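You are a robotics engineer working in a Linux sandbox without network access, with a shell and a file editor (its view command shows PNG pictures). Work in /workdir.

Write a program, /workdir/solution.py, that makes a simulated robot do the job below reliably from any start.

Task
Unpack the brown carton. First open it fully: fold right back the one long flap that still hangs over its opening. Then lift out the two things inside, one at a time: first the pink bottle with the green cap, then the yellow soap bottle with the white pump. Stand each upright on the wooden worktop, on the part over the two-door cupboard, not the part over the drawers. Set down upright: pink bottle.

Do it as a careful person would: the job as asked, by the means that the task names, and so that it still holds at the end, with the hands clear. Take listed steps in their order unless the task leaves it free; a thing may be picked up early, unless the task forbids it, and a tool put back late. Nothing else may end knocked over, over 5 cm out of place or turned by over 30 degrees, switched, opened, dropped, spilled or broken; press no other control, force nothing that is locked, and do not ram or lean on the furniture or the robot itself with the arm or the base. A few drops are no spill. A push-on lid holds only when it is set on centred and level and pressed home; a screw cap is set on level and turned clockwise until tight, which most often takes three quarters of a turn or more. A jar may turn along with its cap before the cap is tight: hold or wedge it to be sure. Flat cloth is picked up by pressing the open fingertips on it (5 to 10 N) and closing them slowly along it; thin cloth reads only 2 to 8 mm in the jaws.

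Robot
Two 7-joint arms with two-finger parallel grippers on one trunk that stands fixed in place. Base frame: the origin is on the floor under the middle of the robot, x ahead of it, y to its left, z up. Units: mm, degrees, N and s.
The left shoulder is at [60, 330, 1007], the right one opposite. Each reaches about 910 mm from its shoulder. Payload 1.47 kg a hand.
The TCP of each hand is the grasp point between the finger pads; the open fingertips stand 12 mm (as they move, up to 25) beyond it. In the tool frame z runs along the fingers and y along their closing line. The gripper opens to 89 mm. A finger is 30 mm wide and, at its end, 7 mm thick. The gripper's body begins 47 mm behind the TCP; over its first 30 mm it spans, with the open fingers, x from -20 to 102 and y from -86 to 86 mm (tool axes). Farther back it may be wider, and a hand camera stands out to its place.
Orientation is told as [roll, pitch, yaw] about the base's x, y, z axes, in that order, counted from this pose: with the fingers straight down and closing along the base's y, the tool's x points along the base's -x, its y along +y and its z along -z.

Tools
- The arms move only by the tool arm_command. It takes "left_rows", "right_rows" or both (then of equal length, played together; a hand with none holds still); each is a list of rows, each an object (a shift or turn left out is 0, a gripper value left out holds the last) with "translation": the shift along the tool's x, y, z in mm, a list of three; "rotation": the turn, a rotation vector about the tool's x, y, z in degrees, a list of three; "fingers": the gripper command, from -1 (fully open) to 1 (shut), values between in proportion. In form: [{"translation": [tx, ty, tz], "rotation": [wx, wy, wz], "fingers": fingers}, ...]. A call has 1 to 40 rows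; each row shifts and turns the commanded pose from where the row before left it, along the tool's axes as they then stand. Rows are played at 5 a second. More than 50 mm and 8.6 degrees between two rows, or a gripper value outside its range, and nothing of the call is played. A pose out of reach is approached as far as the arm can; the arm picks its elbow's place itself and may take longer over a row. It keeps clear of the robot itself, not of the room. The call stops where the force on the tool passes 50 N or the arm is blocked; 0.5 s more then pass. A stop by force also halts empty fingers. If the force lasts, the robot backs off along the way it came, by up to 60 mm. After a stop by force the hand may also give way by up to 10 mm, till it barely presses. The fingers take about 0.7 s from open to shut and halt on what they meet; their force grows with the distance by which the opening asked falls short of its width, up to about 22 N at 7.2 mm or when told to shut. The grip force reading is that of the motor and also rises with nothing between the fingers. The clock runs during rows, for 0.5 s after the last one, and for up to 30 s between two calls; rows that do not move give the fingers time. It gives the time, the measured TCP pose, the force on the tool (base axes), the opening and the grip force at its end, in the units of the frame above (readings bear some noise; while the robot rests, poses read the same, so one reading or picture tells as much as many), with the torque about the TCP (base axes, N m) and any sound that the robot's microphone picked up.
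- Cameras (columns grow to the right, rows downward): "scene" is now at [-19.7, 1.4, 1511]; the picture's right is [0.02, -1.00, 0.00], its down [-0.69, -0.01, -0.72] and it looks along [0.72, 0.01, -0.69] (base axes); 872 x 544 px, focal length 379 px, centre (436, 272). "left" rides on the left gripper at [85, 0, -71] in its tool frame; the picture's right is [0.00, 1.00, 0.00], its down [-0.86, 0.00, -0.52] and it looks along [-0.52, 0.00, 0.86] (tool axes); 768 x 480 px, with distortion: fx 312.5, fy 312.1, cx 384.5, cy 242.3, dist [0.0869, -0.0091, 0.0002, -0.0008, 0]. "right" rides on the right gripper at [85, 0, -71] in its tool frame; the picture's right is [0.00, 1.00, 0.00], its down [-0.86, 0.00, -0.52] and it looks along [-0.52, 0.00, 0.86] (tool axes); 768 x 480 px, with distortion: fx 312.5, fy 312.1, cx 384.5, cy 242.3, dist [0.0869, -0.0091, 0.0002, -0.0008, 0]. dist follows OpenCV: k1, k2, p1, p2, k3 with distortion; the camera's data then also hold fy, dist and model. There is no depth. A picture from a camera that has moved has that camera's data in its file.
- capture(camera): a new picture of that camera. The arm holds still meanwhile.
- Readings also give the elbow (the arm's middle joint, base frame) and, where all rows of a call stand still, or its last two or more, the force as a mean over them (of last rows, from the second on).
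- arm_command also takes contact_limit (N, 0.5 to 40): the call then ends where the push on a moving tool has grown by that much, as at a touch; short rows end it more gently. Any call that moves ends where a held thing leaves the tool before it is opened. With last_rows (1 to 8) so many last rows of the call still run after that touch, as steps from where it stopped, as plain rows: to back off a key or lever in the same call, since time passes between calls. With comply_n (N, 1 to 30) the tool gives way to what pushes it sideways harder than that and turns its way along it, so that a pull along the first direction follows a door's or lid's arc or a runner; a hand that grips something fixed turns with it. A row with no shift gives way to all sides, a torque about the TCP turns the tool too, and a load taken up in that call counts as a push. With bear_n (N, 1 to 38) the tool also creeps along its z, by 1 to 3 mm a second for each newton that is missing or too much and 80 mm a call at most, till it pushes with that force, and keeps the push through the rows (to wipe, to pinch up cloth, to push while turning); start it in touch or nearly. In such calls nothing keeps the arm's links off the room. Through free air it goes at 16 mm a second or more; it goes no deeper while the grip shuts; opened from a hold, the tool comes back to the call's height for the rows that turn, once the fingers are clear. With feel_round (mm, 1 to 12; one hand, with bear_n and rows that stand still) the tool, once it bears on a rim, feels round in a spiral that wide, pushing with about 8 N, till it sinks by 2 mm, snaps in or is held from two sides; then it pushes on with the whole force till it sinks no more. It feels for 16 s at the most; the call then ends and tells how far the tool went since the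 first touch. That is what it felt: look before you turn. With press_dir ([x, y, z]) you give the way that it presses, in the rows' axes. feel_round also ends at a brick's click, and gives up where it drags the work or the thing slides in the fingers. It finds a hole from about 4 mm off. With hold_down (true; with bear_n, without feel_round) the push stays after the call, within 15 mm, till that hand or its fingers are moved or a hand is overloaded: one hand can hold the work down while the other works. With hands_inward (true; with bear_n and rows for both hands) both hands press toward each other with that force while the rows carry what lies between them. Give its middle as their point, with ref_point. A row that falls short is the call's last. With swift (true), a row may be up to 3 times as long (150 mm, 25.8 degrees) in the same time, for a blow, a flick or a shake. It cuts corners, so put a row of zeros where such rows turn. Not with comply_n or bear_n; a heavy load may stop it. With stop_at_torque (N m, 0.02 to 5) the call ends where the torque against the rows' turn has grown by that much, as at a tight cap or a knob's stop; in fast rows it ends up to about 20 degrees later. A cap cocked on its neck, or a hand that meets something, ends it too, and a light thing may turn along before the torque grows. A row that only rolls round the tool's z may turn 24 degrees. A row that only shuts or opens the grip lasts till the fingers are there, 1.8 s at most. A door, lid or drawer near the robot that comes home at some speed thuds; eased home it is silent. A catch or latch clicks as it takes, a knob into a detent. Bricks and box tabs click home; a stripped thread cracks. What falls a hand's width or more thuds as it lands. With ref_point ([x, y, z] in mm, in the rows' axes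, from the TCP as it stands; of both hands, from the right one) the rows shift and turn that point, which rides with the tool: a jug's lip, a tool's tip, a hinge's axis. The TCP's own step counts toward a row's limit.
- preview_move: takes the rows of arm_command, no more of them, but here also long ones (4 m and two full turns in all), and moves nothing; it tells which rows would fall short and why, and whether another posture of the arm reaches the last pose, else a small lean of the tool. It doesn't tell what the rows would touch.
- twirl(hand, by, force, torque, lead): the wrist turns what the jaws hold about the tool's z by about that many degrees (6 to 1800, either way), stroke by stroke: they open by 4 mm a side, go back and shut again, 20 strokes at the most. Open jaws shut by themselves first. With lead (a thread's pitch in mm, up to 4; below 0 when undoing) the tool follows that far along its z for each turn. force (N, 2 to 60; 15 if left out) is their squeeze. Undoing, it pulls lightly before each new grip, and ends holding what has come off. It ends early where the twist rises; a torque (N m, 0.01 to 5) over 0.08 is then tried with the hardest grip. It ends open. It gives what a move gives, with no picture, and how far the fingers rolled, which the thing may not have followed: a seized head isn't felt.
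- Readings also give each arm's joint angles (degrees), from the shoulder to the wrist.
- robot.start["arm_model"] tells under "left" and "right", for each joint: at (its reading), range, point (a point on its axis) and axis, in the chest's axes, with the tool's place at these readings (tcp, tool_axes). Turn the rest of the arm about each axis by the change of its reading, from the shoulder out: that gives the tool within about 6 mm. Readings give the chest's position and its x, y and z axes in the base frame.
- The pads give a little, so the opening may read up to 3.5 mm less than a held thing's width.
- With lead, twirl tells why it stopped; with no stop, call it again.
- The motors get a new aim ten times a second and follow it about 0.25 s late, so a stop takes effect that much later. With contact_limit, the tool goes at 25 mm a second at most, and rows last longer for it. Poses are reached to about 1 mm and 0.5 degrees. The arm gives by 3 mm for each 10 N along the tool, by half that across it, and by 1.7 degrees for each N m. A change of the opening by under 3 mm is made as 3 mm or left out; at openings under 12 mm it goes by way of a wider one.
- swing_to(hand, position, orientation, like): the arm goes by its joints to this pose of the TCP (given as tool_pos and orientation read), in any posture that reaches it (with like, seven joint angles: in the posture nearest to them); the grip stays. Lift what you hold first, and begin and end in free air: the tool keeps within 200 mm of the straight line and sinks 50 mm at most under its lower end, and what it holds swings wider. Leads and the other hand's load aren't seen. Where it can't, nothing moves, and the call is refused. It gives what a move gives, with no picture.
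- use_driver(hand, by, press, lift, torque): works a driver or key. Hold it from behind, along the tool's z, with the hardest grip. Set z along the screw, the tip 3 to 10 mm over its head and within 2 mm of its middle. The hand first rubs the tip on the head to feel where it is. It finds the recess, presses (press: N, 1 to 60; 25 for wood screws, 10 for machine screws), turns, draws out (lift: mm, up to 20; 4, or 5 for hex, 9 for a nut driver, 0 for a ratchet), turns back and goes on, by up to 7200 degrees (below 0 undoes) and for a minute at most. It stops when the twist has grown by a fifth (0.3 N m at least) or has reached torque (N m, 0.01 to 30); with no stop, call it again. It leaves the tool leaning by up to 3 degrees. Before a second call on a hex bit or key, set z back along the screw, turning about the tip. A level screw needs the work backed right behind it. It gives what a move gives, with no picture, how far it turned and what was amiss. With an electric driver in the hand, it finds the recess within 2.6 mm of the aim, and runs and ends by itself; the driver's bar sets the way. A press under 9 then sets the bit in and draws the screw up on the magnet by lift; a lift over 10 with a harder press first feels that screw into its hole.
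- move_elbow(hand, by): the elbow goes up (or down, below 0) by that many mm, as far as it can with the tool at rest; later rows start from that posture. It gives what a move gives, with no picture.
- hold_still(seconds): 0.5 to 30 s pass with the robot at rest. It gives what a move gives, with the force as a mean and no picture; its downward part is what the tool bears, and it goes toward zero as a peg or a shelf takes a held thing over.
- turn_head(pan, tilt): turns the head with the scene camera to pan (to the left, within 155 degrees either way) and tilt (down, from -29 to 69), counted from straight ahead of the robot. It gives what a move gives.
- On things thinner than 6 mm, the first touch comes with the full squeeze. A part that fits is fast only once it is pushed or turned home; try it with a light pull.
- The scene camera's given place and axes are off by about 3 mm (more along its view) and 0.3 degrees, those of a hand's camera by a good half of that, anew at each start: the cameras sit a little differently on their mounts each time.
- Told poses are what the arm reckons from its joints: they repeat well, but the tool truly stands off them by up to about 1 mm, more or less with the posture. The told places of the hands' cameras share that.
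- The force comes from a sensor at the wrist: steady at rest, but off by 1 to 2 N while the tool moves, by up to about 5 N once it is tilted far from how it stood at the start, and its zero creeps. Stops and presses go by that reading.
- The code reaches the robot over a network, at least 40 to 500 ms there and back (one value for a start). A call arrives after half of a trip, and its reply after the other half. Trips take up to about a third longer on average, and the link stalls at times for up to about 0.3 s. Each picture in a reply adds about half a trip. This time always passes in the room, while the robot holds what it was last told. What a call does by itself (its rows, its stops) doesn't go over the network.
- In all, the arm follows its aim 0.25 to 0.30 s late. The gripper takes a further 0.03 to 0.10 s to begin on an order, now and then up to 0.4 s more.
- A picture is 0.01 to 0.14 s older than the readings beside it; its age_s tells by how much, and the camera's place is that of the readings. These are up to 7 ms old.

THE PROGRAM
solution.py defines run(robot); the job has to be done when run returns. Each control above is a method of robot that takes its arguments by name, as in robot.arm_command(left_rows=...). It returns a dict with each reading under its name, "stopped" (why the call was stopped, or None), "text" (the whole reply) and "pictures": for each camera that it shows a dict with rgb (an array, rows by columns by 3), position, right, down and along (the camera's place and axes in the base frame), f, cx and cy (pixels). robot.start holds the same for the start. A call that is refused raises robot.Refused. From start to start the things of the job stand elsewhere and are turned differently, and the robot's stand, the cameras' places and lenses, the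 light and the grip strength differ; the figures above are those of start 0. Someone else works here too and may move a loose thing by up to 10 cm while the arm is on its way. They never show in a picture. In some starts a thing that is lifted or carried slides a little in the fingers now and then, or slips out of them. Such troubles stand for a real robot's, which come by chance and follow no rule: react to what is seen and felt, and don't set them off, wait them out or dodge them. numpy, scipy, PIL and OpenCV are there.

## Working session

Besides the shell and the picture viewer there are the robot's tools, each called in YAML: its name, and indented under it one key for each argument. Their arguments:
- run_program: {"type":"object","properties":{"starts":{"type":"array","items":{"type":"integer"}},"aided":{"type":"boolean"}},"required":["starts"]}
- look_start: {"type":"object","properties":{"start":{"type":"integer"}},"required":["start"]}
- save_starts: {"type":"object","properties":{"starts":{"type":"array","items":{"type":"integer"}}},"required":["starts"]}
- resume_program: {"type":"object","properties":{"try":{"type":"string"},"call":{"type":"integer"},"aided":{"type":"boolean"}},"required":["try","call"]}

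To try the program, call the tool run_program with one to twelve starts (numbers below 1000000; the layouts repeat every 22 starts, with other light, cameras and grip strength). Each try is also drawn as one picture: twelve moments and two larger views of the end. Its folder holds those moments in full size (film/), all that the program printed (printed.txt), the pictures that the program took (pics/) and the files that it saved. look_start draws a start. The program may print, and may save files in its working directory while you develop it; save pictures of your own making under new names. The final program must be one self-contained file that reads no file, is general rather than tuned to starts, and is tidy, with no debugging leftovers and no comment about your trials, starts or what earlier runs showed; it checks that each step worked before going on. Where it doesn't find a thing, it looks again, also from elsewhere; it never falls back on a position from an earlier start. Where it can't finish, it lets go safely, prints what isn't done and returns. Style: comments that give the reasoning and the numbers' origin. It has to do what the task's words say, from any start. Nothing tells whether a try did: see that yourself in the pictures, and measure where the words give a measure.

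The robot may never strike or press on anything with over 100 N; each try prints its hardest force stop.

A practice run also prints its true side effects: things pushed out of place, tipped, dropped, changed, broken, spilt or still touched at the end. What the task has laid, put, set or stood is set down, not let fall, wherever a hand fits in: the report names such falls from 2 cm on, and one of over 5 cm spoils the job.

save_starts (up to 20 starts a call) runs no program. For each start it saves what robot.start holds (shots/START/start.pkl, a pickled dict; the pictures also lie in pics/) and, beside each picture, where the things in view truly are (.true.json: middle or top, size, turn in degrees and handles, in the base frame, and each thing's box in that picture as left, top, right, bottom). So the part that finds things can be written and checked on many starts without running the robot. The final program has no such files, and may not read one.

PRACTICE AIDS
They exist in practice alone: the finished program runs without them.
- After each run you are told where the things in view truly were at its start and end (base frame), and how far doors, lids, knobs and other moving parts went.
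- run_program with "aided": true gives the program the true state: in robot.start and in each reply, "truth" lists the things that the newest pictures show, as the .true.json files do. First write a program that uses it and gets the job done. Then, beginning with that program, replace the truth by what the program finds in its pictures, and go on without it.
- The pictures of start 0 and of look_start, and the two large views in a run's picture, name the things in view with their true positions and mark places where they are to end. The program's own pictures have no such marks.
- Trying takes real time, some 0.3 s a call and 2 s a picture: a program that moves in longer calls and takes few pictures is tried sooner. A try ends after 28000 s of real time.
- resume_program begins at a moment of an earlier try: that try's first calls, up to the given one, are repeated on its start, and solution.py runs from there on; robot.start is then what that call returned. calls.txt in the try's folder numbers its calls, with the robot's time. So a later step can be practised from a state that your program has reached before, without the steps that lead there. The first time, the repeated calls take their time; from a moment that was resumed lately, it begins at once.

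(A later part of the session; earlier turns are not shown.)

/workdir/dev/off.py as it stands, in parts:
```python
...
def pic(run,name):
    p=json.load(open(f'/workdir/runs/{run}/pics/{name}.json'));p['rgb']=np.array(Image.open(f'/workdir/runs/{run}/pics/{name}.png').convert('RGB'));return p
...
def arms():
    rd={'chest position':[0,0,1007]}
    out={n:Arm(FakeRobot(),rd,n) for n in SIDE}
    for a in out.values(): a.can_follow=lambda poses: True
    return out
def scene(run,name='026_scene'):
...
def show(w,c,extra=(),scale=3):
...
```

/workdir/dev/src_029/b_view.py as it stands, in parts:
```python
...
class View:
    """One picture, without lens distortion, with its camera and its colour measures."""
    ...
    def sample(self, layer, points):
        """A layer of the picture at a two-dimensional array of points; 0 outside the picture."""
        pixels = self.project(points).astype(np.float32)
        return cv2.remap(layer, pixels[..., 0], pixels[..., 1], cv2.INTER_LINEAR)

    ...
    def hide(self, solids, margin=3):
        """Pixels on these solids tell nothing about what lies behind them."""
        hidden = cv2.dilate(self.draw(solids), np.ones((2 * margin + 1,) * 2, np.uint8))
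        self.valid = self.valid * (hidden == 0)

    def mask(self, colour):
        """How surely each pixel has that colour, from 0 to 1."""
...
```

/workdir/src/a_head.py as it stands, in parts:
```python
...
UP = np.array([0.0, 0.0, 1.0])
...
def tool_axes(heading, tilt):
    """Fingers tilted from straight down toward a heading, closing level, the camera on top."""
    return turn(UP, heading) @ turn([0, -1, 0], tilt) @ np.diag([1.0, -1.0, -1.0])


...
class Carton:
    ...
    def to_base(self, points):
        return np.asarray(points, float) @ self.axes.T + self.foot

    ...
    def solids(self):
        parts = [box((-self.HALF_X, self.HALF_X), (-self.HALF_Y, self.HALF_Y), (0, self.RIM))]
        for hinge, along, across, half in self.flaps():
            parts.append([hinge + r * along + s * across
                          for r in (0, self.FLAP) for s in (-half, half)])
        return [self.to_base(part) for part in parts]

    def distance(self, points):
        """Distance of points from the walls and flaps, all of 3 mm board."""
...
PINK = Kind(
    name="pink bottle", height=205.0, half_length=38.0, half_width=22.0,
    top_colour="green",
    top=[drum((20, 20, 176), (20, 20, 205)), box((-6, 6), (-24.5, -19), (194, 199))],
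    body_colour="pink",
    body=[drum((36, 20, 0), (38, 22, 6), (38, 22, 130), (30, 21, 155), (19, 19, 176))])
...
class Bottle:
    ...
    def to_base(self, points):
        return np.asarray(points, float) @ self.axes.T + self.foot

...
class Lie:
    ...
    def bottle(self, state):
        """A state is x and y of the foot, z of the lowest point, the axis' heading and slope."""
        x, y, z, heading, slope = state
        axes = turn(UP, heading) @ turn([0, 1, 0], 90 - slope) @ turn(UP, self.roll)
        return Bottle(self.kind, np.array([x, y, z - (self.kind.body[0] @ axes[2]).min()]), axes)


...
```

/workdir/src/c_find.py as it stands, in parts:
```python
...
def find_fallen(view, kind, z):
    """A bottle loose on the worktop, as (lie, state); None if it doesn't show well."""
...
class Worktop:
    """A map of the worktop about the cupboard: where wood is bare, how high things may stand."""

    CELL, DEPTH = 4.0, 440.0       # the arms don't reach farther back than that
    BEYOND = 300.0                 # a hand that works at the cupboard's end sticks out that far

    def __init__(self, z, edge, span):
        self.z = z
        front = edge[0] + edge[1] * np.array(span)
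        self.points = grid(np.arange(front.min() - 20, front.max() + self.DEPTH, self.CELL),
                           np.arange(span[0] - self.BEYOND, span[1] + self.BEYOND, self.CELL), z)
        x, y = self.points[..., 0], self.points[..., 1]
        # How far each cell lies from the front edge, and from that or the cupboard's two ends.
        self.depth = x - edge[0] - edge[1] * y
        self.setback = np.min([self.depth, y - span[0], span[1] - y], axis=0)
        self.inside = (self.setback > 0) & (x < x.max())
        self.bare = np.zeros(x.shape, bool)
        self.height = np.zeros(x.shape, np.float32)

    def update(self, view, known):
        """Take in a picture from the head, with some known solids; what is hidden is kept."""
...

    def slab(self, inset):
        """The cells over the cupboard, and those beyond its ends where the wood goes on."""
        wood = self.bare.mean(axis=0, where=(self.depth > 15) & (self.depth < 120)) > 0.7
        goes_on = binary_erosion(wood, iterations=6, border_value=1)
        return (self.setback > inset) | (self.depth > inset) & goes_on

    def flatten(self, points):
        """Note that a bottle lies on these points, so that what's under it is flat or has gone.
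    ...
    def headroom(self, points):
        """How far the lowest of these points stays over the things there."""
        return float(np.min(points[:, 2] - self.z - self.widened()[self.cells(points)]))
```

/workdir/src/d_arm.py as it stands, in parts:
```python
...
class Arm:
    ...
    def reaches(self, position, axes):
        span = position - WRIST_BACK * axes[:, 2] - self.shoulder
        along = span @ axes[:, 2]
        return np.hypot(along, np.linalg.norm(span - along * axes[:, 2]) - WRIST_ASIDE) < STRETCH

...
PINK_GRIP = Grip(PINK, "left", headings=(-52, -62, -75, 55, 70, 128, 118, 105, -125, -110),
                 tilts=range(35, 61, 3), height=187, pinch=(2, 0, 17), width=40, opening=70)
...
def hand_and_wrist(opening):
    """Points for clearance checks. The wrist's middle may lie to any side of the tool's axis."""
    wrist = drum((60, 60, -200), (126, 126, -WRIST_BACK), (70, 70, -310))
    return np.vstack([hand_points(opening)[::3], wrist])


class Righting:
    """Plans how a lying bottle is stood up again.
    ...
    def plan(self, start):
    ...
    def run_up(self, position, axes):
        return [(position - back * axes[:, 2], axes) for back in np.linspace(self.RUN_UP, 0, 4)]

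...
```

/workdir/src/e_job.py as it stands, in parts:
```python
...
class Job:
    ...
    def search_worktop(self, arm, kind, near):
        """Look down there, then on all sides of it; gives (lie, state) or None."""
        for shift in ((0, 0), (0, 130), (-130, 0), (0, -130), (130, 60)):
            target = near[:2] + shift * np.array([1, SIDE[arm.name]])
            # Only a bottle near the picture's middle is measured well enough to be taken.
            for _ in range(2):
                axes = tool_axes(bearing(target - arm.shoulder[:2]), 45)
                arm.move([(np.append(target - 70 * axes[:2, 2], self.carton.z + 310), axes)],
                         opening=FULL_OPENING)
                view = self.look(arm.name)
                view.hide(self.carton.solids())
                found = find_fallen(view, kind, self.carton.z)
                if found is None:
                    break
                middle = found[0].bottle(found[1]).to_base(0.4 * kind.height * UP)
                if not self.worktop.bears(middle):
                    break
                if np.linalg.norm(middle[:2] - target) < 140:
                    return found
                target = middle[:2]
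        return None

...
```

run_program:
  starts: [149,150,152,154,160,162]
  aided: true

```text
start 149: the program ran to its end; ended at 160 s after 77 calls; force stops 0; side effects: none; picture: runs/033_start149/film.png
truly, at the start (base frame, mm): right outer carton flap middle [743.0, -100.0, 1076.0], turned to 35.0 degrees (shut 0.0, open 170.0); conditioner bottle middle [697.0, -50.0, 972.0], turned 0.0 degrees; hand soap bottle middle [697.0, -150.0, 945.0], turned 0.0 degrees; left outer carton flap middle [583.0, -100.0, 1060.0], turned to 170.0 degrees (shut 0.0, open 170.0); rear inner carton flap middle [697.0, 51.0, 1056.0], turned to 170.0 degrees (shut 0.0, open 170.0); conditioner bottle flip lid middle [697.0, -50.0, 1075.0], turned to -0.0 degrees (shut 0.0, open 150.0)
truly, at the end (base frame, mm): right outer carton flap middle [805.0, -120.0, 1060.0], turned to 170.0 degrees (shut 0.0, open 170.0); conditioner bottle middle [618.0, 331.0, 967.0], turned 19.0 degrees; supply cupboard worktop top [798.0, 0.0, 870.0], turned -90.0 degrees; hand soap bottle middle [692.0, -170.0, 945.0], turned 0.0 degrees; conditioner bottle flip lid middle [618.0, 330.0, 1070.0], turned to -0.0 degrees (shut 0.0, open 150.0); left outer carton flap middle [577.0, -121.0, 1060.0], turned to 170.0 degrees (shut 0.0, open 170.0); front inner carton flap middle [692.0, -272.0, 1056.0], turned to 170.0 degrees (shut 0.0, open 170.0)
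truly, parts that move: right outer carton flap turns from 0 (shut) to 170 (open) degrees: 35 at the start, 35 to 170 on the way, 170 at the end; left outer carton flap turns from 0 (shut) to 170 (open) degrees: 170 at the start, 170 to 170 on the way, 170 at the end; rear inner carton flap turns from 0 (shut) to 170 (open) degrees: 170 at the start, 166.3 to 170 on the way, 166.3 at the end; conditioner bottle flip lid turns from 0 (shut) to 150 (open) degrees: -0 at the start, -0 to 0.1 on the way, -0 at the end; front inner carton flap turns from 0 (shut) to 170 (open) degrees: 170 at the start, 170 to 170 on the way, 170 at the end; soap pump slides from 0 (shut) to 13 (open) mm: -0 at the start, -0 to -0 on the way, -0 at the end; spray bottle trigger turns from 0 (shut) to 20 (open) degrees: -0 at the start, -0 to -0 on the way, -0 at the end; ink pad lid turns from 0 (shut) to 180 (open) degrees: 180 at the start, 180 to 180 on the way, 180 at the end
TESTDROP pink bottle [705. 180. 871.] -45
Looking for it, as the pink bottle slipped out of the fingers.
Done: the carton is open and both bottles stand on the worktop over the cupboard.

start 150: the program ran to its end; ended at 185 s after 93 calls; force stops 0; side effects: none; picture: runs/033_start150/film.png
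truly, at the start (base frame, mm): right outer carton flap middle [776.0, -101.0, 1076.0], turned to 35.0 degrees (shut 0.0, open 170.0); conditioner bottle middle [730.0, -51.0, 972.0], turned 0.0 degrees; supply cupboard worktop top [798.0, 50.0, 870.0], turned -90.0 degrees; hand soap bottle middle [730.0, -151.0, 945.0], turned 0.0 degrees; left outer carton flap middle [616.0, -101.0, 1060.0], turned to 170.0 degrees (shut 0.0, open 170.0); rear inner carton flap middle [730.0, 50.0, 1056.0], turned to 170.0 degrees (shut 0.0, open 170.0); conditioner bottle flip lid middle [730.0, -51.0, 1075.0], turned to -0.0 degrees (shut 0.0, open 150.0)
truly, at the end (base frame, mm): right outer carton flap middle [842.0, -118.0, 1060.0], turned to 170.0 degrees (shut 0.0, open 170.0); conditioner bottle middle [575.0, 446.0, 967.0], turned 43.0 degrees; supply cupboard worktop top [798.0, 50.0, 870.0], turned -90.0 degrees; hand soap bottle middle [728.0, -168.0, 945.0], turned 1.0 degrees; conditioner bottle flip lid middle [575.0, 446.0, 1070.0], turned to -0.0 degrees (shut 0.0, open 150.0); left outer carton flap middle [614.0, -120.0, 1060.0], turned to 170.0 degrees (shut 0.0, open 170.0)
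truly, parts that move: right outer carton flap turns from 0 (shut) to 170 (open) degrees: 35 at the start, 35 to 170 on the way, 170 at the end; left outer carton flap turns from 0 (shut) to 170 (open) degrees: 170 at the start, 170 to 170 on the way, 170 at the end; rear inner carton flap turns from 0 (shut) to 170 (open) degrees: 170 at the start, 168.5 to 170 on the way, 168.5 at the end; conditioner bottle flip lid turns from 0 (shut) to 150 (open) degrees: -0 at the start, -0 to 0.1 on the way, -0 at the end; soap pump slides from 0 (shut) to 13 (open) mm: -0 at the start, -0 to -0 on the way, -0 at the end; front inner carton flap turns from 0 (shut) to 170 (open) degrees: 170 at the start, 170 to 170 on the way, 170 at the end; spray bottle trigger turns from 0 (shut) to 20 (open) degrees: -0 at the start, -0 to -0 on the way, -0 at the end; ink pad lid turns from 0 (shut) to 180 (open) degrees: 180 at the start, 180 to 180 on the way, 180 at the end
TESTDROP pink bottle [691. 178. 870.] -40
Looking for it, as the pink bottle slipped out of the fingers.
Done: the carton is open and both bottles stand on the worktop over the cupboard.

start 152: the program ran to its end; ended at 192 s after 92 calls; force stops 0; side effects: none; picture: runs/033_start152/film.png
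truly, at the start (base frame, mm): right outer carton flap middle [712.0, -50.0, 1076.0], turned to 35.0 degrees (shut 0.0, open 170.0); conditioner bottle middle [666.0, 0.0, 972.0], turned 0.0 degrees; hand soap bottle middle [666.0, -100.0, 945.0], turned 0.0 degrees; left outer carton flap middle [552.0, -50.0, 1060.0], turned to 170.0 degrees (shut 0.0, open 170.0); rear inner carton flap middle [666.0, 101.0, 1056.0], turned to 170.0 degrees (shut 0.0, open 170.0); conditioner bottle flip lid middle [666.0, 0.0, 1075.0], turned to -0.0 degrees (shut 0.0, open 150.0); front inner carton flap middle [666.0, -201.0, 1056.0], turned to 170.0 degrees (shut 0.0, open 170.0)
truly, at the end (base frame, mm): right outer carton flap middle [780.0, -50.0, 1060.0], turned to 170.0 degrees (shut 0.0, open 170.0); conditioner bottle middle [582.0, 445.0, 967.0], turned 35.0 degrees; supply cupboard worktop top [798.0, 50.0, 870.0], turned -90.0 degrees; hand soap bottle middle [666.0, -100.0, 945.0], turned 0.0 degrees; conditioner bottle flip lid middle [582.0, 444.0, 1070.0], turned to -0.0 degrees (shut 0.0, open 150.0); front inner carton flap middle [666.0, -201.0, 1056.0], turned to 170.0 degrees (shut 0.0, open 170.0)
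truly, parts that move: right outer carton flap turns from 0 (shut) to 170 (open) degrees: 35 at the start, 35 to 170 on the way, 170 at the end; left outer carton flap turns from 0 (shut) to 170 (open) degrees: 170 at the start, 170 to 170 on the way, 170 at the end; rear inner carton flap turns from 0 (shut) to 170 (open) degrees: 170 at the start, 170 to 170 on the way, 170 at the end; conditioner bottle flip lid turns from 0 (shut) to 150 (open) degrees: -0 at the start, -0 to 0.1 on the way, -0 at the end; front inner carton flap turns from 0 (shut) to 170 (open) degrees: 170 at the start, 170 to 170 on the way, 170 at the end; soap pump slides from 0 (shut) to 13 (open) mm: -0 at the start, -0 to -0 on the way, -0 at the end; spray bottle trigger turns from 0 (shut) to 20 (open) degrees: -0 at the start, -0 to -0 on the way, -0 at the end; ink pad lid turns from 0 (shut) to 180 (open) degrees: 180 at the start, 180 to 180 on the way, 180 at the end
TESTDROP pink bottle [705. 231. 871.] -29
Looking for it, as the pink bottle slipped out of the fingers.
Done: the carton is open and both bottles stand on the worktop over the cupboard.

start 154: the program ran to its end; ended at 163 s after 77 calls; force stops 0; side effects: none; picture: runs/033_start154/film.png
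truly, at the start (base frame, mm): right outer carton flap middle [664.0, -100.0, 1076.0], turned to 35.0 degrees (shut 0.0, open 170.0); conditioner bottle middle [618.0, -50.0, 972.0], turned 0.0 degrees; hand soap bottle middle [618.0, -150.0, 945.0], turned 0.0 degrees; left outer carton flap middle [504.0, -100.0, 1060.0], turned to 170.0 degrees (shut 0.0, open 170.0); rear inner carton flap middle [618.0, 51.0, 1056.0], turned to 170.0 degrees (shut 0.0, open 170.0); conditioner bottle flip lid middle [618.0, -50.0, 1075.0], turned to -0.0 degrees (shut 0.0, open 150.0); soap pump middle [612.0, -154.0, 1033.0], slid to -0.0 (shut 0.0, open 13.0); front inner carton flap middle [618.0, -251.0, 1056.0], turned to 170.0 degrees (shut 0.0, open 170.0); printed carton middle [618.0, -100.0, 961.0], turned 0.0 degrees
truly, at the end (base frame, mm): right outer carton flap middle [732.0, -100.0, 1060.0], turned to 170.0 degrees (shut 0.0, open 170.0); conditioner bottle middle [573.0, 353.0, 967.0], turned 122.0 degrees; supply cupboard worktop top [798.0, 0.0, 870.0], turned -90.0 degrees; hand soap bottle middle [618.0, -150.0, 945.0], turned 0.0 degrees; conditioner bottle flip lid middle [573.0, 353.0, 1070.0], turned to -0.0 degrees (shut 0.0, open 150.0); front inner carton flap middle [618.0, -251.0, 1056.0], turned to 170.0 degrees (shut 0.0, open 170.0); left outer carton flap middle [504.0, -100.0, 1060.0], turned to 170.0 degrees (shut 0.0, open 170.0); soap pump middle [612.0, -154.0, 1033.0], slid to -0.0 (shut 0.0, open 13.0)
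truly, parts that move: right outer carton flap turns from 0 (shut) to 170 (open) degrees: 35 at the start, 35 to 170 on the way, 170 at the end; left outer carton flap turns from 0 (shut) to 170 (open) degrees: 170 at the start, 170 to 170 on the way, 170 at the end; rear inner carton flap turns from 0 (shut) to 170 (open) degrees: 170 at the start, 170 to 170 on the way, 170 at the end; conditioner bottle flip lid turns from 0 (shut) to 150 (open) degrees: -0 at the start, -0 to -0 on the way, -0 at the end; soap pump slides from 0 (shut) to 13 (open) mm: -0 at the start, -0 to -0 on the way, -0 at the end; front inner carton flap turns from 0 (shut) to 170 (open) degrees: 170 at the start, 170 to 170 on the way, 170 at the end; spray bottle trigger turns from 0 (shut) to 20 (open) degrees: -0 at the start, -0 to -0 on the way, -0 at the end; ink pad lid turns from 0 (shut) to 180 (open) degrees: 180 at the start, 180 to 180 on the way, 180 at the end
TESTDROP pink bottle [707. 188. 869.] -6
Looking for it, as the pink bottle slipped out of the fingers.
Done: the carton is open and both bottles stand on the worktop over the cupboard.

start 160: the program ran to its end; ended at 115 s after 60 calls; force stops 0; side effects: conditioner tipped; conditioner was dropped, not set down; conditioner bottle was let fall 5 cm into its place; picture: runs/033_start160/film.png
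truly, at the start (base frame, mm): right outer carton flap middle [649.0, -50.0, 1076.0], turned to 35.0 degrees (shut 0.0, open 170.0); conditioner bottle middle [603.0, 0.0, 972.0], turned 0.0 degrees; hand soap bottle middle [603.0, -100.0, 945.0], turned 0.0 degrees; left outer carton flap middle [489.0, -50.0, 1060.0], turned to 170.0 degrees (shut 0.0, open 170.0); front inner carton flap middle [603.0, -201.0, 1056.0], turned to 170.0 degrees (shut 0.0, open 170.0); soap pump middle [597.0, -104.0, 1033.0], slid to -0.0 (shut 0.0, open 13.0); conditioner bottle flip lid middle [603.0, 0.0, 1075.0], turned to -0.0 degrees (shut 0.0, open 150.0); rear inner carton flap middle [603.0, 101.0, 1056.0], turned to 170.0 degrees (shut 0.0, open 170.0); printed carton middle [603.0, -50.0, 961.0], turned 0.0 degrees
truly, at the end (base frame, mm): right outer carton flap middle [717.0, -50.0, 1060.0], turned to 170.0 degrees (shut 0.0, open 170.0); conditioner bottle middle [833.0, 275.0, 893.0], turned 96.0 degrees; supply cupboard worktop top [798.0, 50.0, 870.0], turned -90.0 degrees; hand soap bottle middle [603.0, -100.0, 945.0], turned 0.0 degrees; front inner carton flap middle [603.0, -201.0, 1056.0], turned to 170.0 degrees (shut 0.0, open 170.0); left outer carton flap middle [489.0, -50.0, 1060.0], turned to 170.0 degrees (shut 0.0, open 170.0); rear inner carton flap middle [603.0, 101.0, 1056.0], turned to 170.0 degrees (shut 0.0, open 170.0)
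truly, parts that move: right outer carton flap turns from 0 (shut) to 170 (open) degrees: 35 at the start, 35 to 170 on the way, 170 at the end; left outer carton flap turns from 0 (shut) to 170 (open) degrees: 170 at the start, 170 to 170 on the way, 170 at the end; front inner carton flap turns from 0 (shut) to 170 (open) degrees: 170 at the start, 170 to 170 on the way, 170 at the end; soap pump slides from 0 (shut) to 13 (open) mm: -0 at the start, -0 to -0 on the way, -0 at the end; conditioner bottle flip lid turns from 0 (shut) to 150 (open) degrees: -0 at the start, -0 to 0.1 on the way, 0 at the end; rear inner carton flap turns from 0 (shut) to 170 (open) degrees: 170 at the start, 170 to 170 on the way, 170 at the end; spray bottle trigger turns from 0 (shut) to 20 (open) degrees: -0 at the start, -0 to -0 on the way, -0 at the end; ink pad lid turns from 0 (shut) to 180 (open) degrees: 180 at the start, 180 to 180 on the way, 180 at the end
The pink bottle slipped out of the fingers; taking it again.
TESTDROP pink bottle [711. 269. 871.] 2
Looking for it, as the pink bottle slipped out of the fingers.
Stopped, as the pink bottle lies where it can't be stood up. Not done: stand the pink bottle on the worktop; stand the soap bottle on the worktop.

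start 162: the program ran to its end; ended at 110 s after 61 calls; force stops 0; side effects: none; picture: runs/033_start162/film.png
truly, at the start (base frame, mm): right outer carton flap middle [776.0, 21.0, 1076.0], turned to 35.0 degrees (shut 0.0, open 170.0); conditioner bottle middle [730.0, 71.0, 972.0], turned 0.0 degrees; hand soap bottle middle [730.0, -29.0, 945.0], turned 0.0 degrees; left outer carton flap middle [616.0, 21.0, 1060.0], turned to 170.0 degrees (shut 0.0, open 170.0); rear inner carton flap middle [730.0, 172.0, 1056.0], turned to 170.0 degrees (shut 0.0, open 170.0); conditioner bottle flip lid middle [730.0, 71.0, 1075.0], turned to -0.0 degrees (shut 0.0, open 150.0); front inner carton flap middle [730.0, -130.0, 1056.0], turned to 170.0 degrees (shut 0.0, open 170.0); soap pump middle [724.0, -33.0, 1033.0], slid to -0.0 (shut 0.0, open 13.0)
truly, at the end (base frame, mm): right outer carton flap middle [844.0, 21.0, 1060.0], turned to 170.0 degrees (shut 0.0, open 170.0); conditioner bottle middle [704.0, 294.0, 967.0], turned 6.0 degrees; hand soap bottle middle [730.0, -29.0, 945.0], turned 0.0 degrees; conditioner bottle flip lid middle [704.0, 294.0, 1070.0], turned to -0.0 degrees (shut 0.0, open 150.0)
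truly, parts that move: right outer carton flap turns from 0 (shut) to 170 (open) degrees: 35 at the start, 35 to 170 on the way, 170 at the end; left outer carton flap turns from 0 (shut) to 170 (open) degrees: 170 at the start, 170 to 170 on the way, 170 at the end; rear inner carton flap turns from 0 (shut) to 170 (open) degrees: 170 at the start, 170 to 170 on the way, 170 at the end; conditioner bottle flip lid turns from 0 (shut) to 150 (open) degrees: -0 at the start, -0 to 0.1 on the way, -0 at the end; front inner carton flap turns from 0 (shut) to 170 (open) degrees: 170 at the start, 170 to 170 on the way, 170 at the end; soap pump slides from 0 (shut) to 13 (open) mm: -0 at the start, -0 to -0 on the way, -0 at the end; spray bottle trigger turns from 0 (shut) to 20 (open) degrees: -0 at the start, -0 to -0 on the way, -0 at the end; ink pad lid turns from 0 (shut) to 180 (open) degrees: 180 at the start, 180 to 180 on the way, 180 at the end
The pink bottle slipped out of the fingers; taking it again.
TESTDROP pink bottle [703. 295. 872.] 16
Looking for it, as the pink bottle slipped out of the fingers.
Done: the carton is open and both bottles stand on the worktop over the cupboard.
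```

```bash
cd /workdir && for n in 149 150 152 154 160; do echo == $n; awk '/find_fallen/{f=1} f' runs/033_start$n/log.txt | grep -vE 'capture|carton_quality|^rest|^search_worktop|set_opening<release|back_off' | cut -c1-175 | sed -E 's/<stand_up//; s/<handle//; s/<move_bottle//; s/: the force.*//'; done | head -120
```

```text
== 149
     find_fallen roll 90 [710.6 172.  870.7 329.3   0. ] 1.54s
can_follow<plan preview_move ok
     plan 1.0s
     handling [756.2 144.9 905.9] z [0.29, -0.17, -0.94] goal [611.7 361.  870.7 239.3   0. ]
move_bottle l 7 t 83.1 [744.7, 151.5, 943.1] [-0.1, 20.1, 149.6] F [-0.5, 0.0, -0.2] op 88.8 q [ 35  39 -32  78  32  52 -34] 
take l 4 t 85.5 [756.2, 144.2, 905.1] [-0.1, 20.0, 149.0] F [-0.1, -0.1, 0.0] op 88.8 q [ 35  44 -31  76  36  50 -36] 
set_opening<shut l 2 t 87.4 [756.2, 144.7, 905.5] [-0.2, 20.1, 149.1] F [-0.4, -0.4, -0.3] op 75.6 q [ 35  44 -31  76  36  50 -36] 
move_bottle l 31 t 104.9 [584.8, 315.5, 925.9] [0.0, 20.0, 59.5] F [0.1, 0.2, -3.1] op 75.6 q [  14   23  -23   95   25   78 -137] 
feel_down l 22 t 108.2 [584.9, 315.7, 909.5] [0.2, 20.5, 59.0] F [0.0, -0.3, -2.5] op 75.6 q [  14   24  -23   95   25   77 -139] stopped in row 12 (left hand): th
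set_opening<feel_down l 2 t 109.2 [584.9, 315.9, 909.5] [0.2, 20.4, 59.0] F [0.0, -0.2, -2.5] op 75.6 q [  14   24  -23   95   25   77 -139] 
move_bottle l 4 t 113.3 [597.1, 335.8, 1121.4] [0.0, 20.1, 59.0] F [0.0, -0.3, 0.1] op 88.8 q [   3   29  -20   52   26  113 -130] 
unwind<rest l 16 t 117.2 [596.9, 335.4, 1120.9] [19.8, -4.9, 162.2] F [-0.1, 0.3, -0.2] op 88.8 q [ 11  32 -36  52  33 116 -29] 
     find_fallen roll 90 [608.2 359.4 870.7 239.2   0. ] 1.43s
can_follow<plan preview_move ok
     plan 0.1s
     handling [504.8 185.7 899.7] z [0.44, 0.74, -0.5] goal [612.  354.  870.7 284.2  90. ]
move_bottle l 12 t 126.8 [488.2, 156.6, 919.8] [0.4, 60.3, -120.6] F [-0.1, -0.1, -0.4] op 62.1 q [ -7  27  62 119 -72  98 144] 
take l 4 t 128.9 [504.0, 185.8, 900.1] [0.1, 59.7, -120.9] F [-0.7, -0.4, -0.3] op 62.1 q [-11  27  60 122 -75  93 144] 
set_opening<shut l 2 t 130.4 [504.3, 185.7, 900.1] [0.1, 59.7, -120.9] F [-0.7, 0.0, -0.2] op 40.8 q [-11  27  60 122 -75  93 143] 
move_bottle l 24 t 143.9 [609.9, 360.6, 1092.8] [0.2, -29.7, -75.8] F [-0.1, -0.3, -3.4] op 40.5 q [-74  34  81  87  -5  77 107] 
feel_down l 22 t 146.6 [610.1, 360.9, 1078.5] [0.0, -30.0, -75.6] F [0.0, 0.2, -2.6] op 40.5 q [-75  34  80  89  -5  75 106] stopped in row 10 (left hand): the for
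set_opening<feel_down l 2 t 147.7 [610.2, 360.8, 1078.5] [0.1, -30.1, -75.7] F [0.0, 0.4, -2.9] op 40.5 q [-75  34  81  90  -5  75 106] 
move_bottle l 1 t 152.1 [601.9, 394.1, 1121.1] [0.0, -30.1, -75.7] F [0.1, 0.2, -0.2] op 62.1 q [-75  34  80  80  -5  84 105] 
unwind<rest l 16 t 156.9 [601.9, 394.9, 1190.6] [29.6, 6.6, -177.5] F [0.1, 0.2, -0.1] op 62.1 q [-65  48  97  61 -25 100  16] 
     stands True 0.01s
     stands True 0.01s
     stands True 0.01s
== 150
     find_fallen roll 90 [647.  222.5 870.  318.    0. ] 1.70s
can_follow<plan preview_move ok
     plan 0.2s
     handling [701.3 173.5 905.2] z [0.25, -0.23, -0.94] goal [516.1 420.2 870.  318.    0. ]
move_bottle l 7 t 84.8 [691.1, 180.9, 942.9] [0.2, 20.0, 137.8] F [-0.2, 0.2, -0.3] op 88.8 q [ 36  28 -32  94  33  50 -52] 
take l 4 t 87.1 [700.9, 173.5, 905.2] [0.2, 19.9, 138.3] F [-0.3, 0.3, -0.2] op 88.8 q [ 35  32 -29  93  36  46 -53] 
set_opening<shut l 2 t 88.9 [700.9, 173.7, 905.4] [0.2, 19.9, 138.3] F [0.0, 0.1, -0.1] op 75.1 q [ 35  32 -29  93  36  46 -53] 
move_bottle l 24 t 91.5 [701.5, 174.5, 942.9] [-0.2, 20.4, 137.8] F [0.2, 0.3, 0.8] op 0.0 q [ 37  30 -33  91  35  50 -51] stopped in row 2 (left hand): the held thing 
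set_opening l 2 t 92.6 [701.6, 174.7, 942.9] [-0.2, 20.4, 137.9] F [0.2, 0.1, 0.4] op 0.0 q [ 37  30 -33  91  35  50 -52] 
move_bottle l 3 t 97.9 [683.7, 190.9, 1120.2] [-0.2, 20.4, 137.8] F [-0.6, 0.2, -0.1] op 88.4 q [ 34  22 -34  72  26  74 -43] 
     find_fallen roll 90 [649.5 218.2 870.  -41.5   0. ] 1.60s
     find_fallen roll 90 [650.3 217.  870.  -41.3   0. ] 1.61s
can_follow<plan preview_move ok
     plan 0.2s
     handling [705.2 168.7 905.2] z [0.26, -0.23, -0.94] goal [535.5 439.4 870.  -41.3   0. ]
move_bottle l 7 t 112.1 [695.9, 177.5, 942.7] [-0.2, 20.2, 138.6] F [-0.1, 0.3, -0.4] op 88.4 q [ 33  27 -26  93  30  48 -48] 
take l 4 t 114.4 [705.2, 168.5, 905.2] [-0.2, 20.3, 138.6] F [0.1, 0.2, -0.4] op 88.4 q [ 32  32 -24  93  32  44 -50] 
set_opening<shut l 2 t 115.6 [705.5, 168.3, 905.5] [0.0, 20.0, 138.6] F [-0.2, 0.4, 0.0] op 75.1 q [ 31  32 -24  92  32  45 -50] 
move_bottle l 30 t 133.5 [589.8, 392.6, 924.8] [0.0, 19.9, 138.7] F [0.0, -0.1, -3.2] op 75.1 q [ 21   9 -34 119  30  45 -73] 
feel_down l 22 t 135.0 [590.5, 391.6, 918.4] [0.0, 19.9, 138.6] F [-0.4, 0.2, -3.0] op 75.1 q [ 21   9 -34 120  31  44 -74] stopped in row 4 (left hand)
set_opening<feel_down l 2 t 136.0 [590.7, 391.7, 918.5] [0.0, 19.9, 138.6] F [-0.3, 0.2, -3.1] op 75.1 q [ 21   9 -34 120  31  44 -74] 
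move_bottle l 4 t 140.3 [571.2, 408.5, 1120.4] [0.0, 19.9, 138.6] F [0.0, -0.1, -0.4] op 88.8 q [ 19  -2 -34  98  16  73 -60] 
     find_fallen roll 90 [536.1 443.1 870.  315.2   0. ] 1.37s
can_follow<plan preview_move ok
     plan 0.1s
     handling [671.1 309.  906. ] z [-0.01, 0.01, -1.0] goal [574.  448.  870.  315.2  90. ]
move_bottle l 20 t 153.9 [671.5, 307.9, 945.6] [0.2, 1.1, -44.9] F [-0.4, 0.0, 0.2] op 62.0 q [ -7  30  13  80  -8  71 142] 
take l 4 t 156.1 [670.7, 308.6, 905.2] [-0.3, 0.9, -44.5] F [-0.1, 0.0, -0.3] op 62.0 q [ -7  32  12  84  -7  66 142] 
set_opening<shut l 2 t 157.6 [670.8, 308.9, 905.6] [-0.2, 0.8, -44.4] F [0.3, 0.4, 0.1] op 40.8 q [ -7  32  12  84  -7  66 142] 
move_bottle l 24 t 169.4 [564.8, 458.3, 1080.5] [-7.7, -89.1, -37.5] F [-0.6, -0.2, -3.1] op 40.8 q [-45   5   3 125  91  87  50] 
feel_down l 22 t 172.2 [564.4, 457.5, 1065.8] [-3.1, -89.0, -41.5] F [-0.6, -0.4, -0.6] op 40.8 q [-45   6   3 126  91  86  48] stopped in row 11 (left hand): the 
set_opening<feel_down l 2 t 173.2 [564.4, 457.5, 1065.8] [-2.9, -89.0, -41.8] F [-0.6, -0.6, 0.0] op 40.8 q [-45   6   3 126  91  86  48] 
move_bottle l 2 t 177.0 [513.6, 506.7, 1120.0] [4.7, -88.7, -49.3] F [-0.7, 0.1, 0.3] op 62.0 q [-50   1  -2 123  85  95  55] 
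unwind<rest l 16 t 181.9 [514.2, 506.8, 1189.8] [87.6, 60.6, -136.5] F [-0.5, -0.1, 0.3] op 62.0 q [-47  -3  -5 118  86  95 -86] 
     stands True 0.01s
     stands True 0.01s
     stands True 0.01s
== 152
     find_fallen roll 90 [682.7 262.2 870.9 304.3   0. ] 1.50s
can_follow<plan preview_move ok
     plan 0.1s
     handling [722.1 204.5 904.4] z [0.32, -0.47, -0.82] goal [536.1 429.3 870.9 304.3   0. ]
move_bottle l 8 t 90.5 [707.5, 222.7, 937.4] [0.5, 34.8, 124.4] F [0.0, -0.3, -0.7] op 88.9 q [ 127  -56 -105   98  -37   42  -32] 
take l 5 t 92.8 [722.5, 204.1, 904.5] [0.1, 35.1, 124.3] F [0.1, -0.1, -0.3] op 88.9 q [ 132  -58 -110   95  -40   38  -31] 
set_opening<shut l 2 t 94.6 [722.4, 204.5, 904.5] [0.0, 35.1, 124.2] F [0.6, -0.2, 1.5] op 75.2 q [ 132  -58 -110   95  -40   38  -31] 
move_bottle l 24 t 106.5 [576.5, 371.5, 923.6] [0.0, 35.0, 124.3] F [-0.2, -0.1, -3.7] op 75.2 q [ 86 -57 -90 124 -37  43 -44] 
feel_down l 22 t 110.2 [575.4, 370.9, 904.8] [0.1, 35.2, 124.2] F [-0.3, 0.3, -3.4] op 75.2 q [ 87 -57 -93 126 -38  41 -45] stopped in row 15 (left hand): the forc
set_opening<feel_down l 2 t 111.3 [575.4, 370.6, 905.0] [0.1, 35.1, 124.7] F [-0.2, 0.0, -3.3] op 75.2 q [ 86 -57 -93 126 -38  41 -44] 
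move_bottle l 4 t 116.4 [552.0, 402.4, 1120.7] [0.0, 35.1, 124.7] F [-0.1, -0.1, -0.9] op 88.9 q [ 78 -52 -69 106 -23  70 -44] 
     find_fallen roll 90 [535.7 427.4 870.9 -55.8   0. ] 1.59s
can_follow<plan preview_move ok
     plan 0.2s
     handling [579.4 363.2 906.9] z [0.01, -0.01, -1.0] goal [536.2 469.4 870.9 -55.8   0. ]
move_bottle l 12 t 127.7 [579.1, 363.7, 947.1] [0.0, 1.1, 124.6] F [0.2, 0.2, -0.2] op 88.9 q [ 55  22 -67 107  24  65 -76] 
take l 5 t 130.1 [580.4, 363.3, 906.8] [0.0, 1.1, 124.1] F [0.1, 0.3, -0.1] op 88.9 q [ 52  25 -63 110  27  60 -79] 
set_opening<shut l 2 t 131.6 [580.4, 363.2, 907.0] [0.0, 1.2, 124.1] F [0.2, 0.0, 0.2] op 75.2 q [ 52  25 -63 110  27  60 -79] 
move_bottle l 14 t 136.7 [579.4, 405.1, 927.2] [0.1, 1.1, 124.1] F [-0.3, 0.5, -3.1] op 75.2 q [ 47  24 -64 108  26  63 -82] 
feel_down l 22 t 140.5 [580.7, 404.7, 907.1] [0.1, 1.1, 124.6] F [0.4, 0.6, -2.9] op 75.2 q [ 47  27 -63 109  28  61 -83] stopped in row 15 (left hand)
set_opening<feel_down l 2 t 141.6 [580.8, 404.5, 907.6] [-0.2, 0.9, 124.6] F [0.6, -0.1, -2.2] op 75.2 q [ 47  27 -63 109  28  61 -83] 
move_bottle l 4 t 145.9 [579.7, 405.2, 1120.3] [-0.2, 0.9, 124.6] F [0.2, 0.3, -0.5] op 88.9 q [ 44  21 -68  78  20  93 -77] 
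     find_fallen roll 90 [535.6 468.  870.9 304.9   0. ] 1.60s
can_follow<plan preview_move ok
     plan 0.1s
     handling [646.5 309.3 906.4] z [-0.15, 0.21, -0.97] goal [580.  445.  870.9 304.9  90. ]
move_bottle l 18 t 158.5 [653.4, 300.0, 945.8] [0.3, 14.9, -54.9] F [0.6, 0.6, -0.1] op 61.9 q [ 18  35 -15  72  -3  83 130] 
take l 5 t 160.9 [646.1, 309.1, 906.0] [0.2, 14.9, -55.0] F [0.5, -0.1, -0.6] op 61.9 q [ 18  34 -15  80  -3  76 130] 
set_opening<shut l 2 t 162.4 [645.9, 309.5, 905.7] [-0.2, 15.2, -55.1] F [0.7, -0.1, -0.4] op 40.7 q [ 17  35 -15  79  -3  77 130] 
move_bottle l 22 t 173.9 [572.1, 456.8, 1083.6] [0.5, -75.2, -55.6] F [0.6, -2.3, -5.6] op 40.7 q [-17   9 -25 112  77  90  59] 
feel_down l 22 t 177.5 [572.8, 456.0, 1065.0] [0.4, -75.1, -55.5] F [1.0, -2.1, -5.7] op 40.7 q [-18  10 -24 113  78  90  56] stopped in row 15 (left hand): the fo
set_opening<feel_down l 2 t 178.6 [572.8, 456.0, 1065.3] [0.5, -75.2, -55.6] F [1.1, -1.9, -5.7] op 40.7 q [-18  10 -24 113  78  90  56] 
move_bottle l 1 t 182.6 [533.8, 511.1, 1120.9] [0.2, -75.1, -55.2] F [0.9, -1.9, -2.4] op 61.9 q [-23   9 -28 106  74 100  62] 
unwind<rest l 16 t 187.6 [534.6, 511.5, 1189.7] [65.3, 51.8, -165.2] F [1.5, -2.0, -2.2] op 61.9 q [-26   7 -25  99  74 102 -74] 
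     stands True 0.01s
     stands True 0.01s
     stands True 0.01s
== 154
     find_fallen roll 90 [725.2 184.3 869.  361.8   0. ] 1.56s
can_follow<plan preview_move ok
     plan 0.2s
     handling [755.  185.3 902.4] z [0.57, 0.02, -0.82] goal [507.8 353.  869.  391.8   0. ]
move_bottle l 7 t 86.7 [732.1, 185.0, 935.1] [-0.2, 35.0, -178.4] F [-0.6, 0.2, -0.2] op 88.8 q [ 33  27 -22 104  -2  18  19] 
take l 4 t 89.7 [755.1, 184.7, 902.1] [-0.2, 35.0, -178.4] F [-0.3, 0.3, -0.5] op 88.8 q [ 30  33 -19  99   0  16  18] 
set_opening<shut l 2 t 91.4 [755.2, 184.6, 902.3] [0.1, 35.1, -177.8] F [-0.7, 0.3, 0.1] op 75.6 q [ 30  34 -20  99   0  16  18] 
move_bottle l 31 t 110.8 [534.0, 369.9, 922.5] [0.1, 34.9, -148.5] F [0.2, -0.3, -3.5] op 75.6 q [ 30 -10 -33 144 -60  24  79] 
feel_down l 22 t 114.4 [533.5, 369.1, 903.2] [0.0, 35.2, -148.0] F [-0.2, 0.1, -2.7] op 75.6 q [ 28  -7 -32 144 -64  21  85] stopped in row 15 (left hand): the for
set_opening<feel_down l 2 t 115.4 [533.5, 369.1, 903.2] [0.0, 35.2, -148.0] F [-0.2, 0.1, -2.8] op 75.6 q [ 28  -7 -32 144 -64  21  85] 
move_bottle l 4 t 119.9 [498.2, 346.9, 1119.4] [0.0, 34.9, -148.2] F [-0.2, 0.0, -0.6] op 88.8 q [ 36 -32 -22 129 -42  60  61] 
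     find_fallen roll 90 [506.7 352.7 869.   31.9   0. ] 1.62s
can_follow<plan preview_move ok
     plan 0.1s
     handling [668.2 453.3 905. ] z [-0.01, -0.01, -1.0] goal [574.  354.  869.   31.9  90. ]
```

View /workdir/runs/033_start150/film.png

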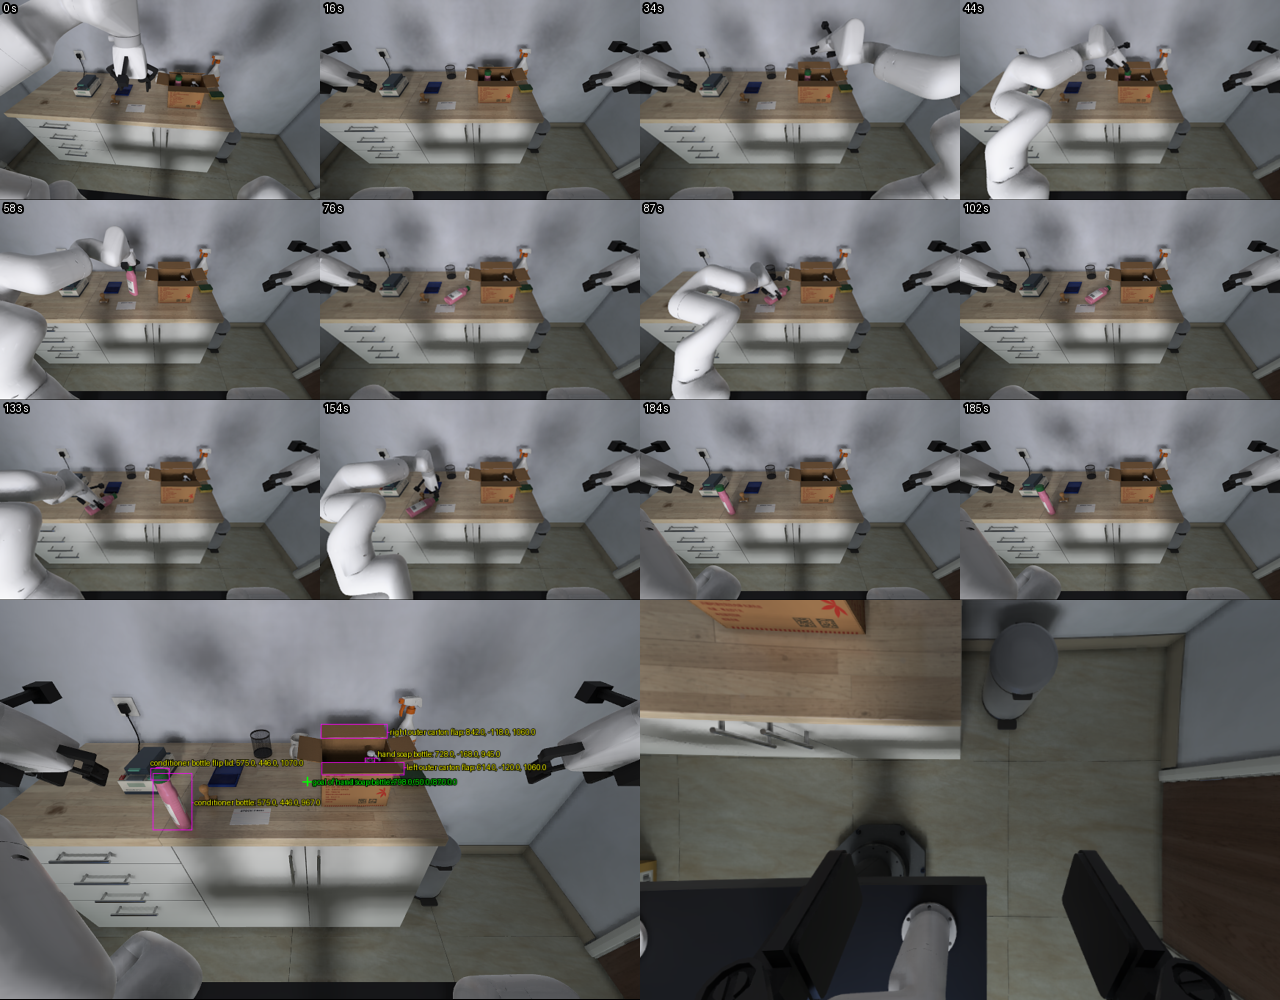

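```bash
cd /workdir && ls runs/033_start160/pics | grep png | tail -6 | tr '\n' ' '; tail -12 runs/033_start160/log.txt | cut -c1-150; cat > /tmp/a.py <<'P'
exec(open('/workdir/dev/off.py').read())
run=sys.argv[1]
pics=sorted(os.path.basename(f)[:-4] for f in glob.glob(f'/workdir/runs/{run}/pics/*.png'))
hand=[p for p in pics if 'left' in p][-1];head=[p for p in pics if 'scene' in p and p<hand][-1]
v,c,w=scene(run);A=arms()
hv=View(pic(run,hand),View(pic(run,'000_left')).cast);hv.hide(c.solids())
lie,st=find_fallen(hv,PINK,870);print(lie.roll,st)
b=lie.bottle(st)
fh=View(pic(run,head),v.cast);fh.hide(b.body+b.top,margin=5);w.update(fh,c.solids()+b.body+b.top)
R=Righting(A['left'],PINK_GRIP,lie,w,c)
im0=show(w,c,[(s,(0,255,0)) for s in b.body+b.top],2)
w.flatten(b.to_base(R.skin))
im1=show(w,c,[(s,(0,255,0)) for s in b.body+b.top],2)
Image.fromarray(np.vstack([im0,im1,pic(run,hand)['rgb'][:,:im0.shape[1]]])).save('/tmp/v.png')
for g in R.by_body:
    pinch=b.to_base(g.height*UP);t=''
    for lean in (1,20,35,50,60):
        axes=tool_axes(st[3]+180*(lean<0),abs(lean));wi=R.run_up(pinch-axes@g.pinch,axes)
        if not all(R.arm.reaches(*p) for p in wi): t+='  --reach-- ';continue
        hs=[hand_and_wrist(g.opening)@a.T+p for p,a in wi]
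        t+=f' h{min(w.headroom(x) for x in hs):4.0f} c{min(c.distance(x).min() for x in hs):4.0f}'
    print(g.height,t)
try: print(R.plan(st).goal)
except GiveUp as e: print(e)
P
python /tmp/a.py 033_start160
```

```text
053_left.png 054_scene.png 057_scene.png 058_left.png 069_scene.png 071_left.png set_opening<release l 2 t 95.1 [758.6, 263.6, 1076.0] [-9.7, 22.1, -148.6] F [-0.2, 0.1, -0.2] op 84.4 q [ 18  53 -18  26  -7  91  40] 
back_off<release l 4 t 96.0 [754.8, 261.5, 1081.9] [-9.8, 22.1, -148.6] F [0.3, 0.3, -0.5] op 84.4 q [ 18  52 -18  27  -7  91  40] 
rest<stand_up l 12 t 100.3 [331.4, 401.8, 1250.7] [0.3, 30.0, 179.9] F [0.1, -0.4, -0.2] op 84.4 q [ 34 -59 -18 118 -26  90  14] 
head_views<stand_up capture {'camera': 'scene'}
     carton_quality [604.  -50.5 871.2  -0.2 170. ] 0.95 0.00s
search_worktop<stand_up l 11 t 104.6 [696.1, 245.7, 1180.5] [-0.1, 44.7, 172.4] F [-0.3, 0.3, -0.1] op 88.8 q [ 56   3 -50 100   4  33  -3] 
search_worktop<stand_up capture {'camera': 'left'}
     find_fallen roll 90 [738.3 264.5 871.2 365.4   0. ] 3.19s
     plan 1.3s
rest<let_go l 1 t 110.5 [695.9, 246.0, 1190.3] [-0.1, 44.7, 172.5] F [-0.1, -0.1, 0.1] op 88.8 q [ 56   3 -50  98   4  35  -3] 
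rest<let_go l 11 t 113.5 [329.6, 400.9, 1247.9] [0.3, 30.4, -179.8] F [0.2, -0.1, -0.5] op 88.8 q [ 37 -61 -18 119 -28  90  16] 
rest<let_go r 1 t 115.3 [329.0, -400.6, 1250.9] [0.1, 30.1, 179.8] F [-1.2, 0.3, 1.0] op 88.4 q [-22 -51  -1 120  10  84 -21] 
90 [739.6 264.9 870.  365.3   0. ]
77.9   --reach--  h -84 c  50 h -89 c   6 h -90 c  -1 h -96 c   2
57.900000000000006   --reach--  h-102 c  49 h-102 c   5 h-106 c  -1 h-107 c   8
37.900000000000006   --reach--  h-102 c  45 h-106 c   5 h-109 c  -1 h-111 c   9
the pink bottle lies where it can't be stood up
```

View /tmp/v.png

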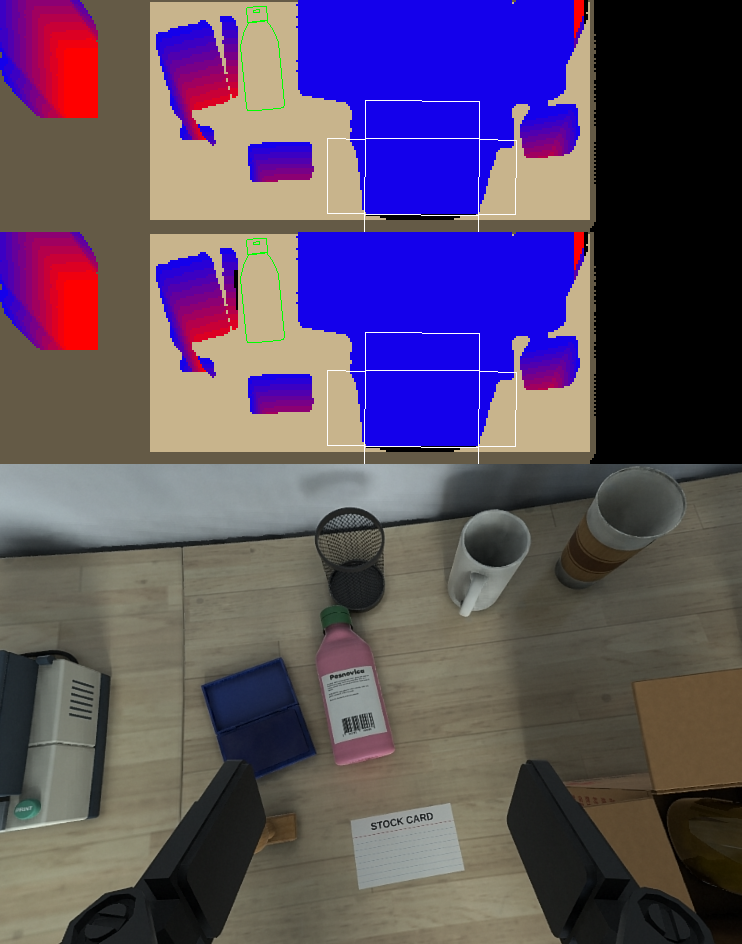

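```bash
cd /workdir && python - <<'P'
def sub(f,a,b):
    s=open(f).read(); assert s.count(a)==1,(f,a,s.count(a)); open(f,'w').write(s.replace(a,b))
sub('src/c_find.py','''    CELL, DEPTH = 4.0, 440.0       # the arms don't reach farther back than that
    BEYOND = 300.0                 # a hand that works at the cupboard's end sticks out that far
''','''    CELL = 4.0
    DEPTH, REACH = 520.0, 440.0    # of the map, and of the part of it that the arms reach
    BEYOND = 300.0                 # a hand that works at the cupboard's end sticks out that far
''')
sub('src/c_find.py','(self.setback > 0) & (x < x.max())','(self.setback > 0) & (self.depth < self.REACH)')
sub('src/c_find.py','''    def slab(self, inset):''','''    def forget(self, view):
        """Take out the things that a picture from a hand shows to have gone."""
        self.height[view.sample(view.mask("wood") * view.valid, self.points) > 0.5] = 0

    def slab(self, inset):''')
sub('src/e_job.py','''                if np.linalg.norm(middle[:2] - target) < 140:
''','''                if np.linalg.norm(middle[:2] - target) < 140:
                    # It may have pushed things aside, and the head can't see close round it.
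                    self.worktop.forget(view)
''')
P
sed -i 's/^b=lie.bottle(st)/b=lie.bottle(st);w.forget(hv)/' /tmp/a.py; python /tmp/a.py 033_start160; cp /tmp/v.png /tmp/v1.png; python /tmp/a.py 029_start171; python -c "
from PIL import Image;import numpy as np
a,b=[np.array(Image.open(f)) for f in('/tmp/v1.png','/tmp/v.png')];h=min(len(a),len(b));Image.fromarray(np.hstack([a[:h],b[:h]])).save('/tmp/v.png')"
```

```text
90 [739.6 264.9 870.  365.3   0. ]
77.9   --reach--  h -78 c  50 h -84 c   6 h -90 c  -1 h -93 c   2
57.900000000000006   --reach--  h -92 c  49 h -96 c   5 h -99 c  -1 h-101 c   8
37.900000000000006   --reach--  h -83 c  45 h -84 c   5 h -86 c  -1 h -99 c   9
the pink bottle lies where it can't be stood up
90 [745.4 226.9 870.    9.8   0. ]
77.9   --reach--  h  18 c  53 h  14 c  10 h  11 c   1 h  -5 c  10
57.900000000000006   --reach--  h  18 c  50 h  14 c   7 h  11 c   0 h -17 c  12
37.900000000000006   --reach--  h  18 c  47 h  14 c  22 h   9 c  17 h -29 c  19
[516.1 327.1 870.   39.8   0. ]
```

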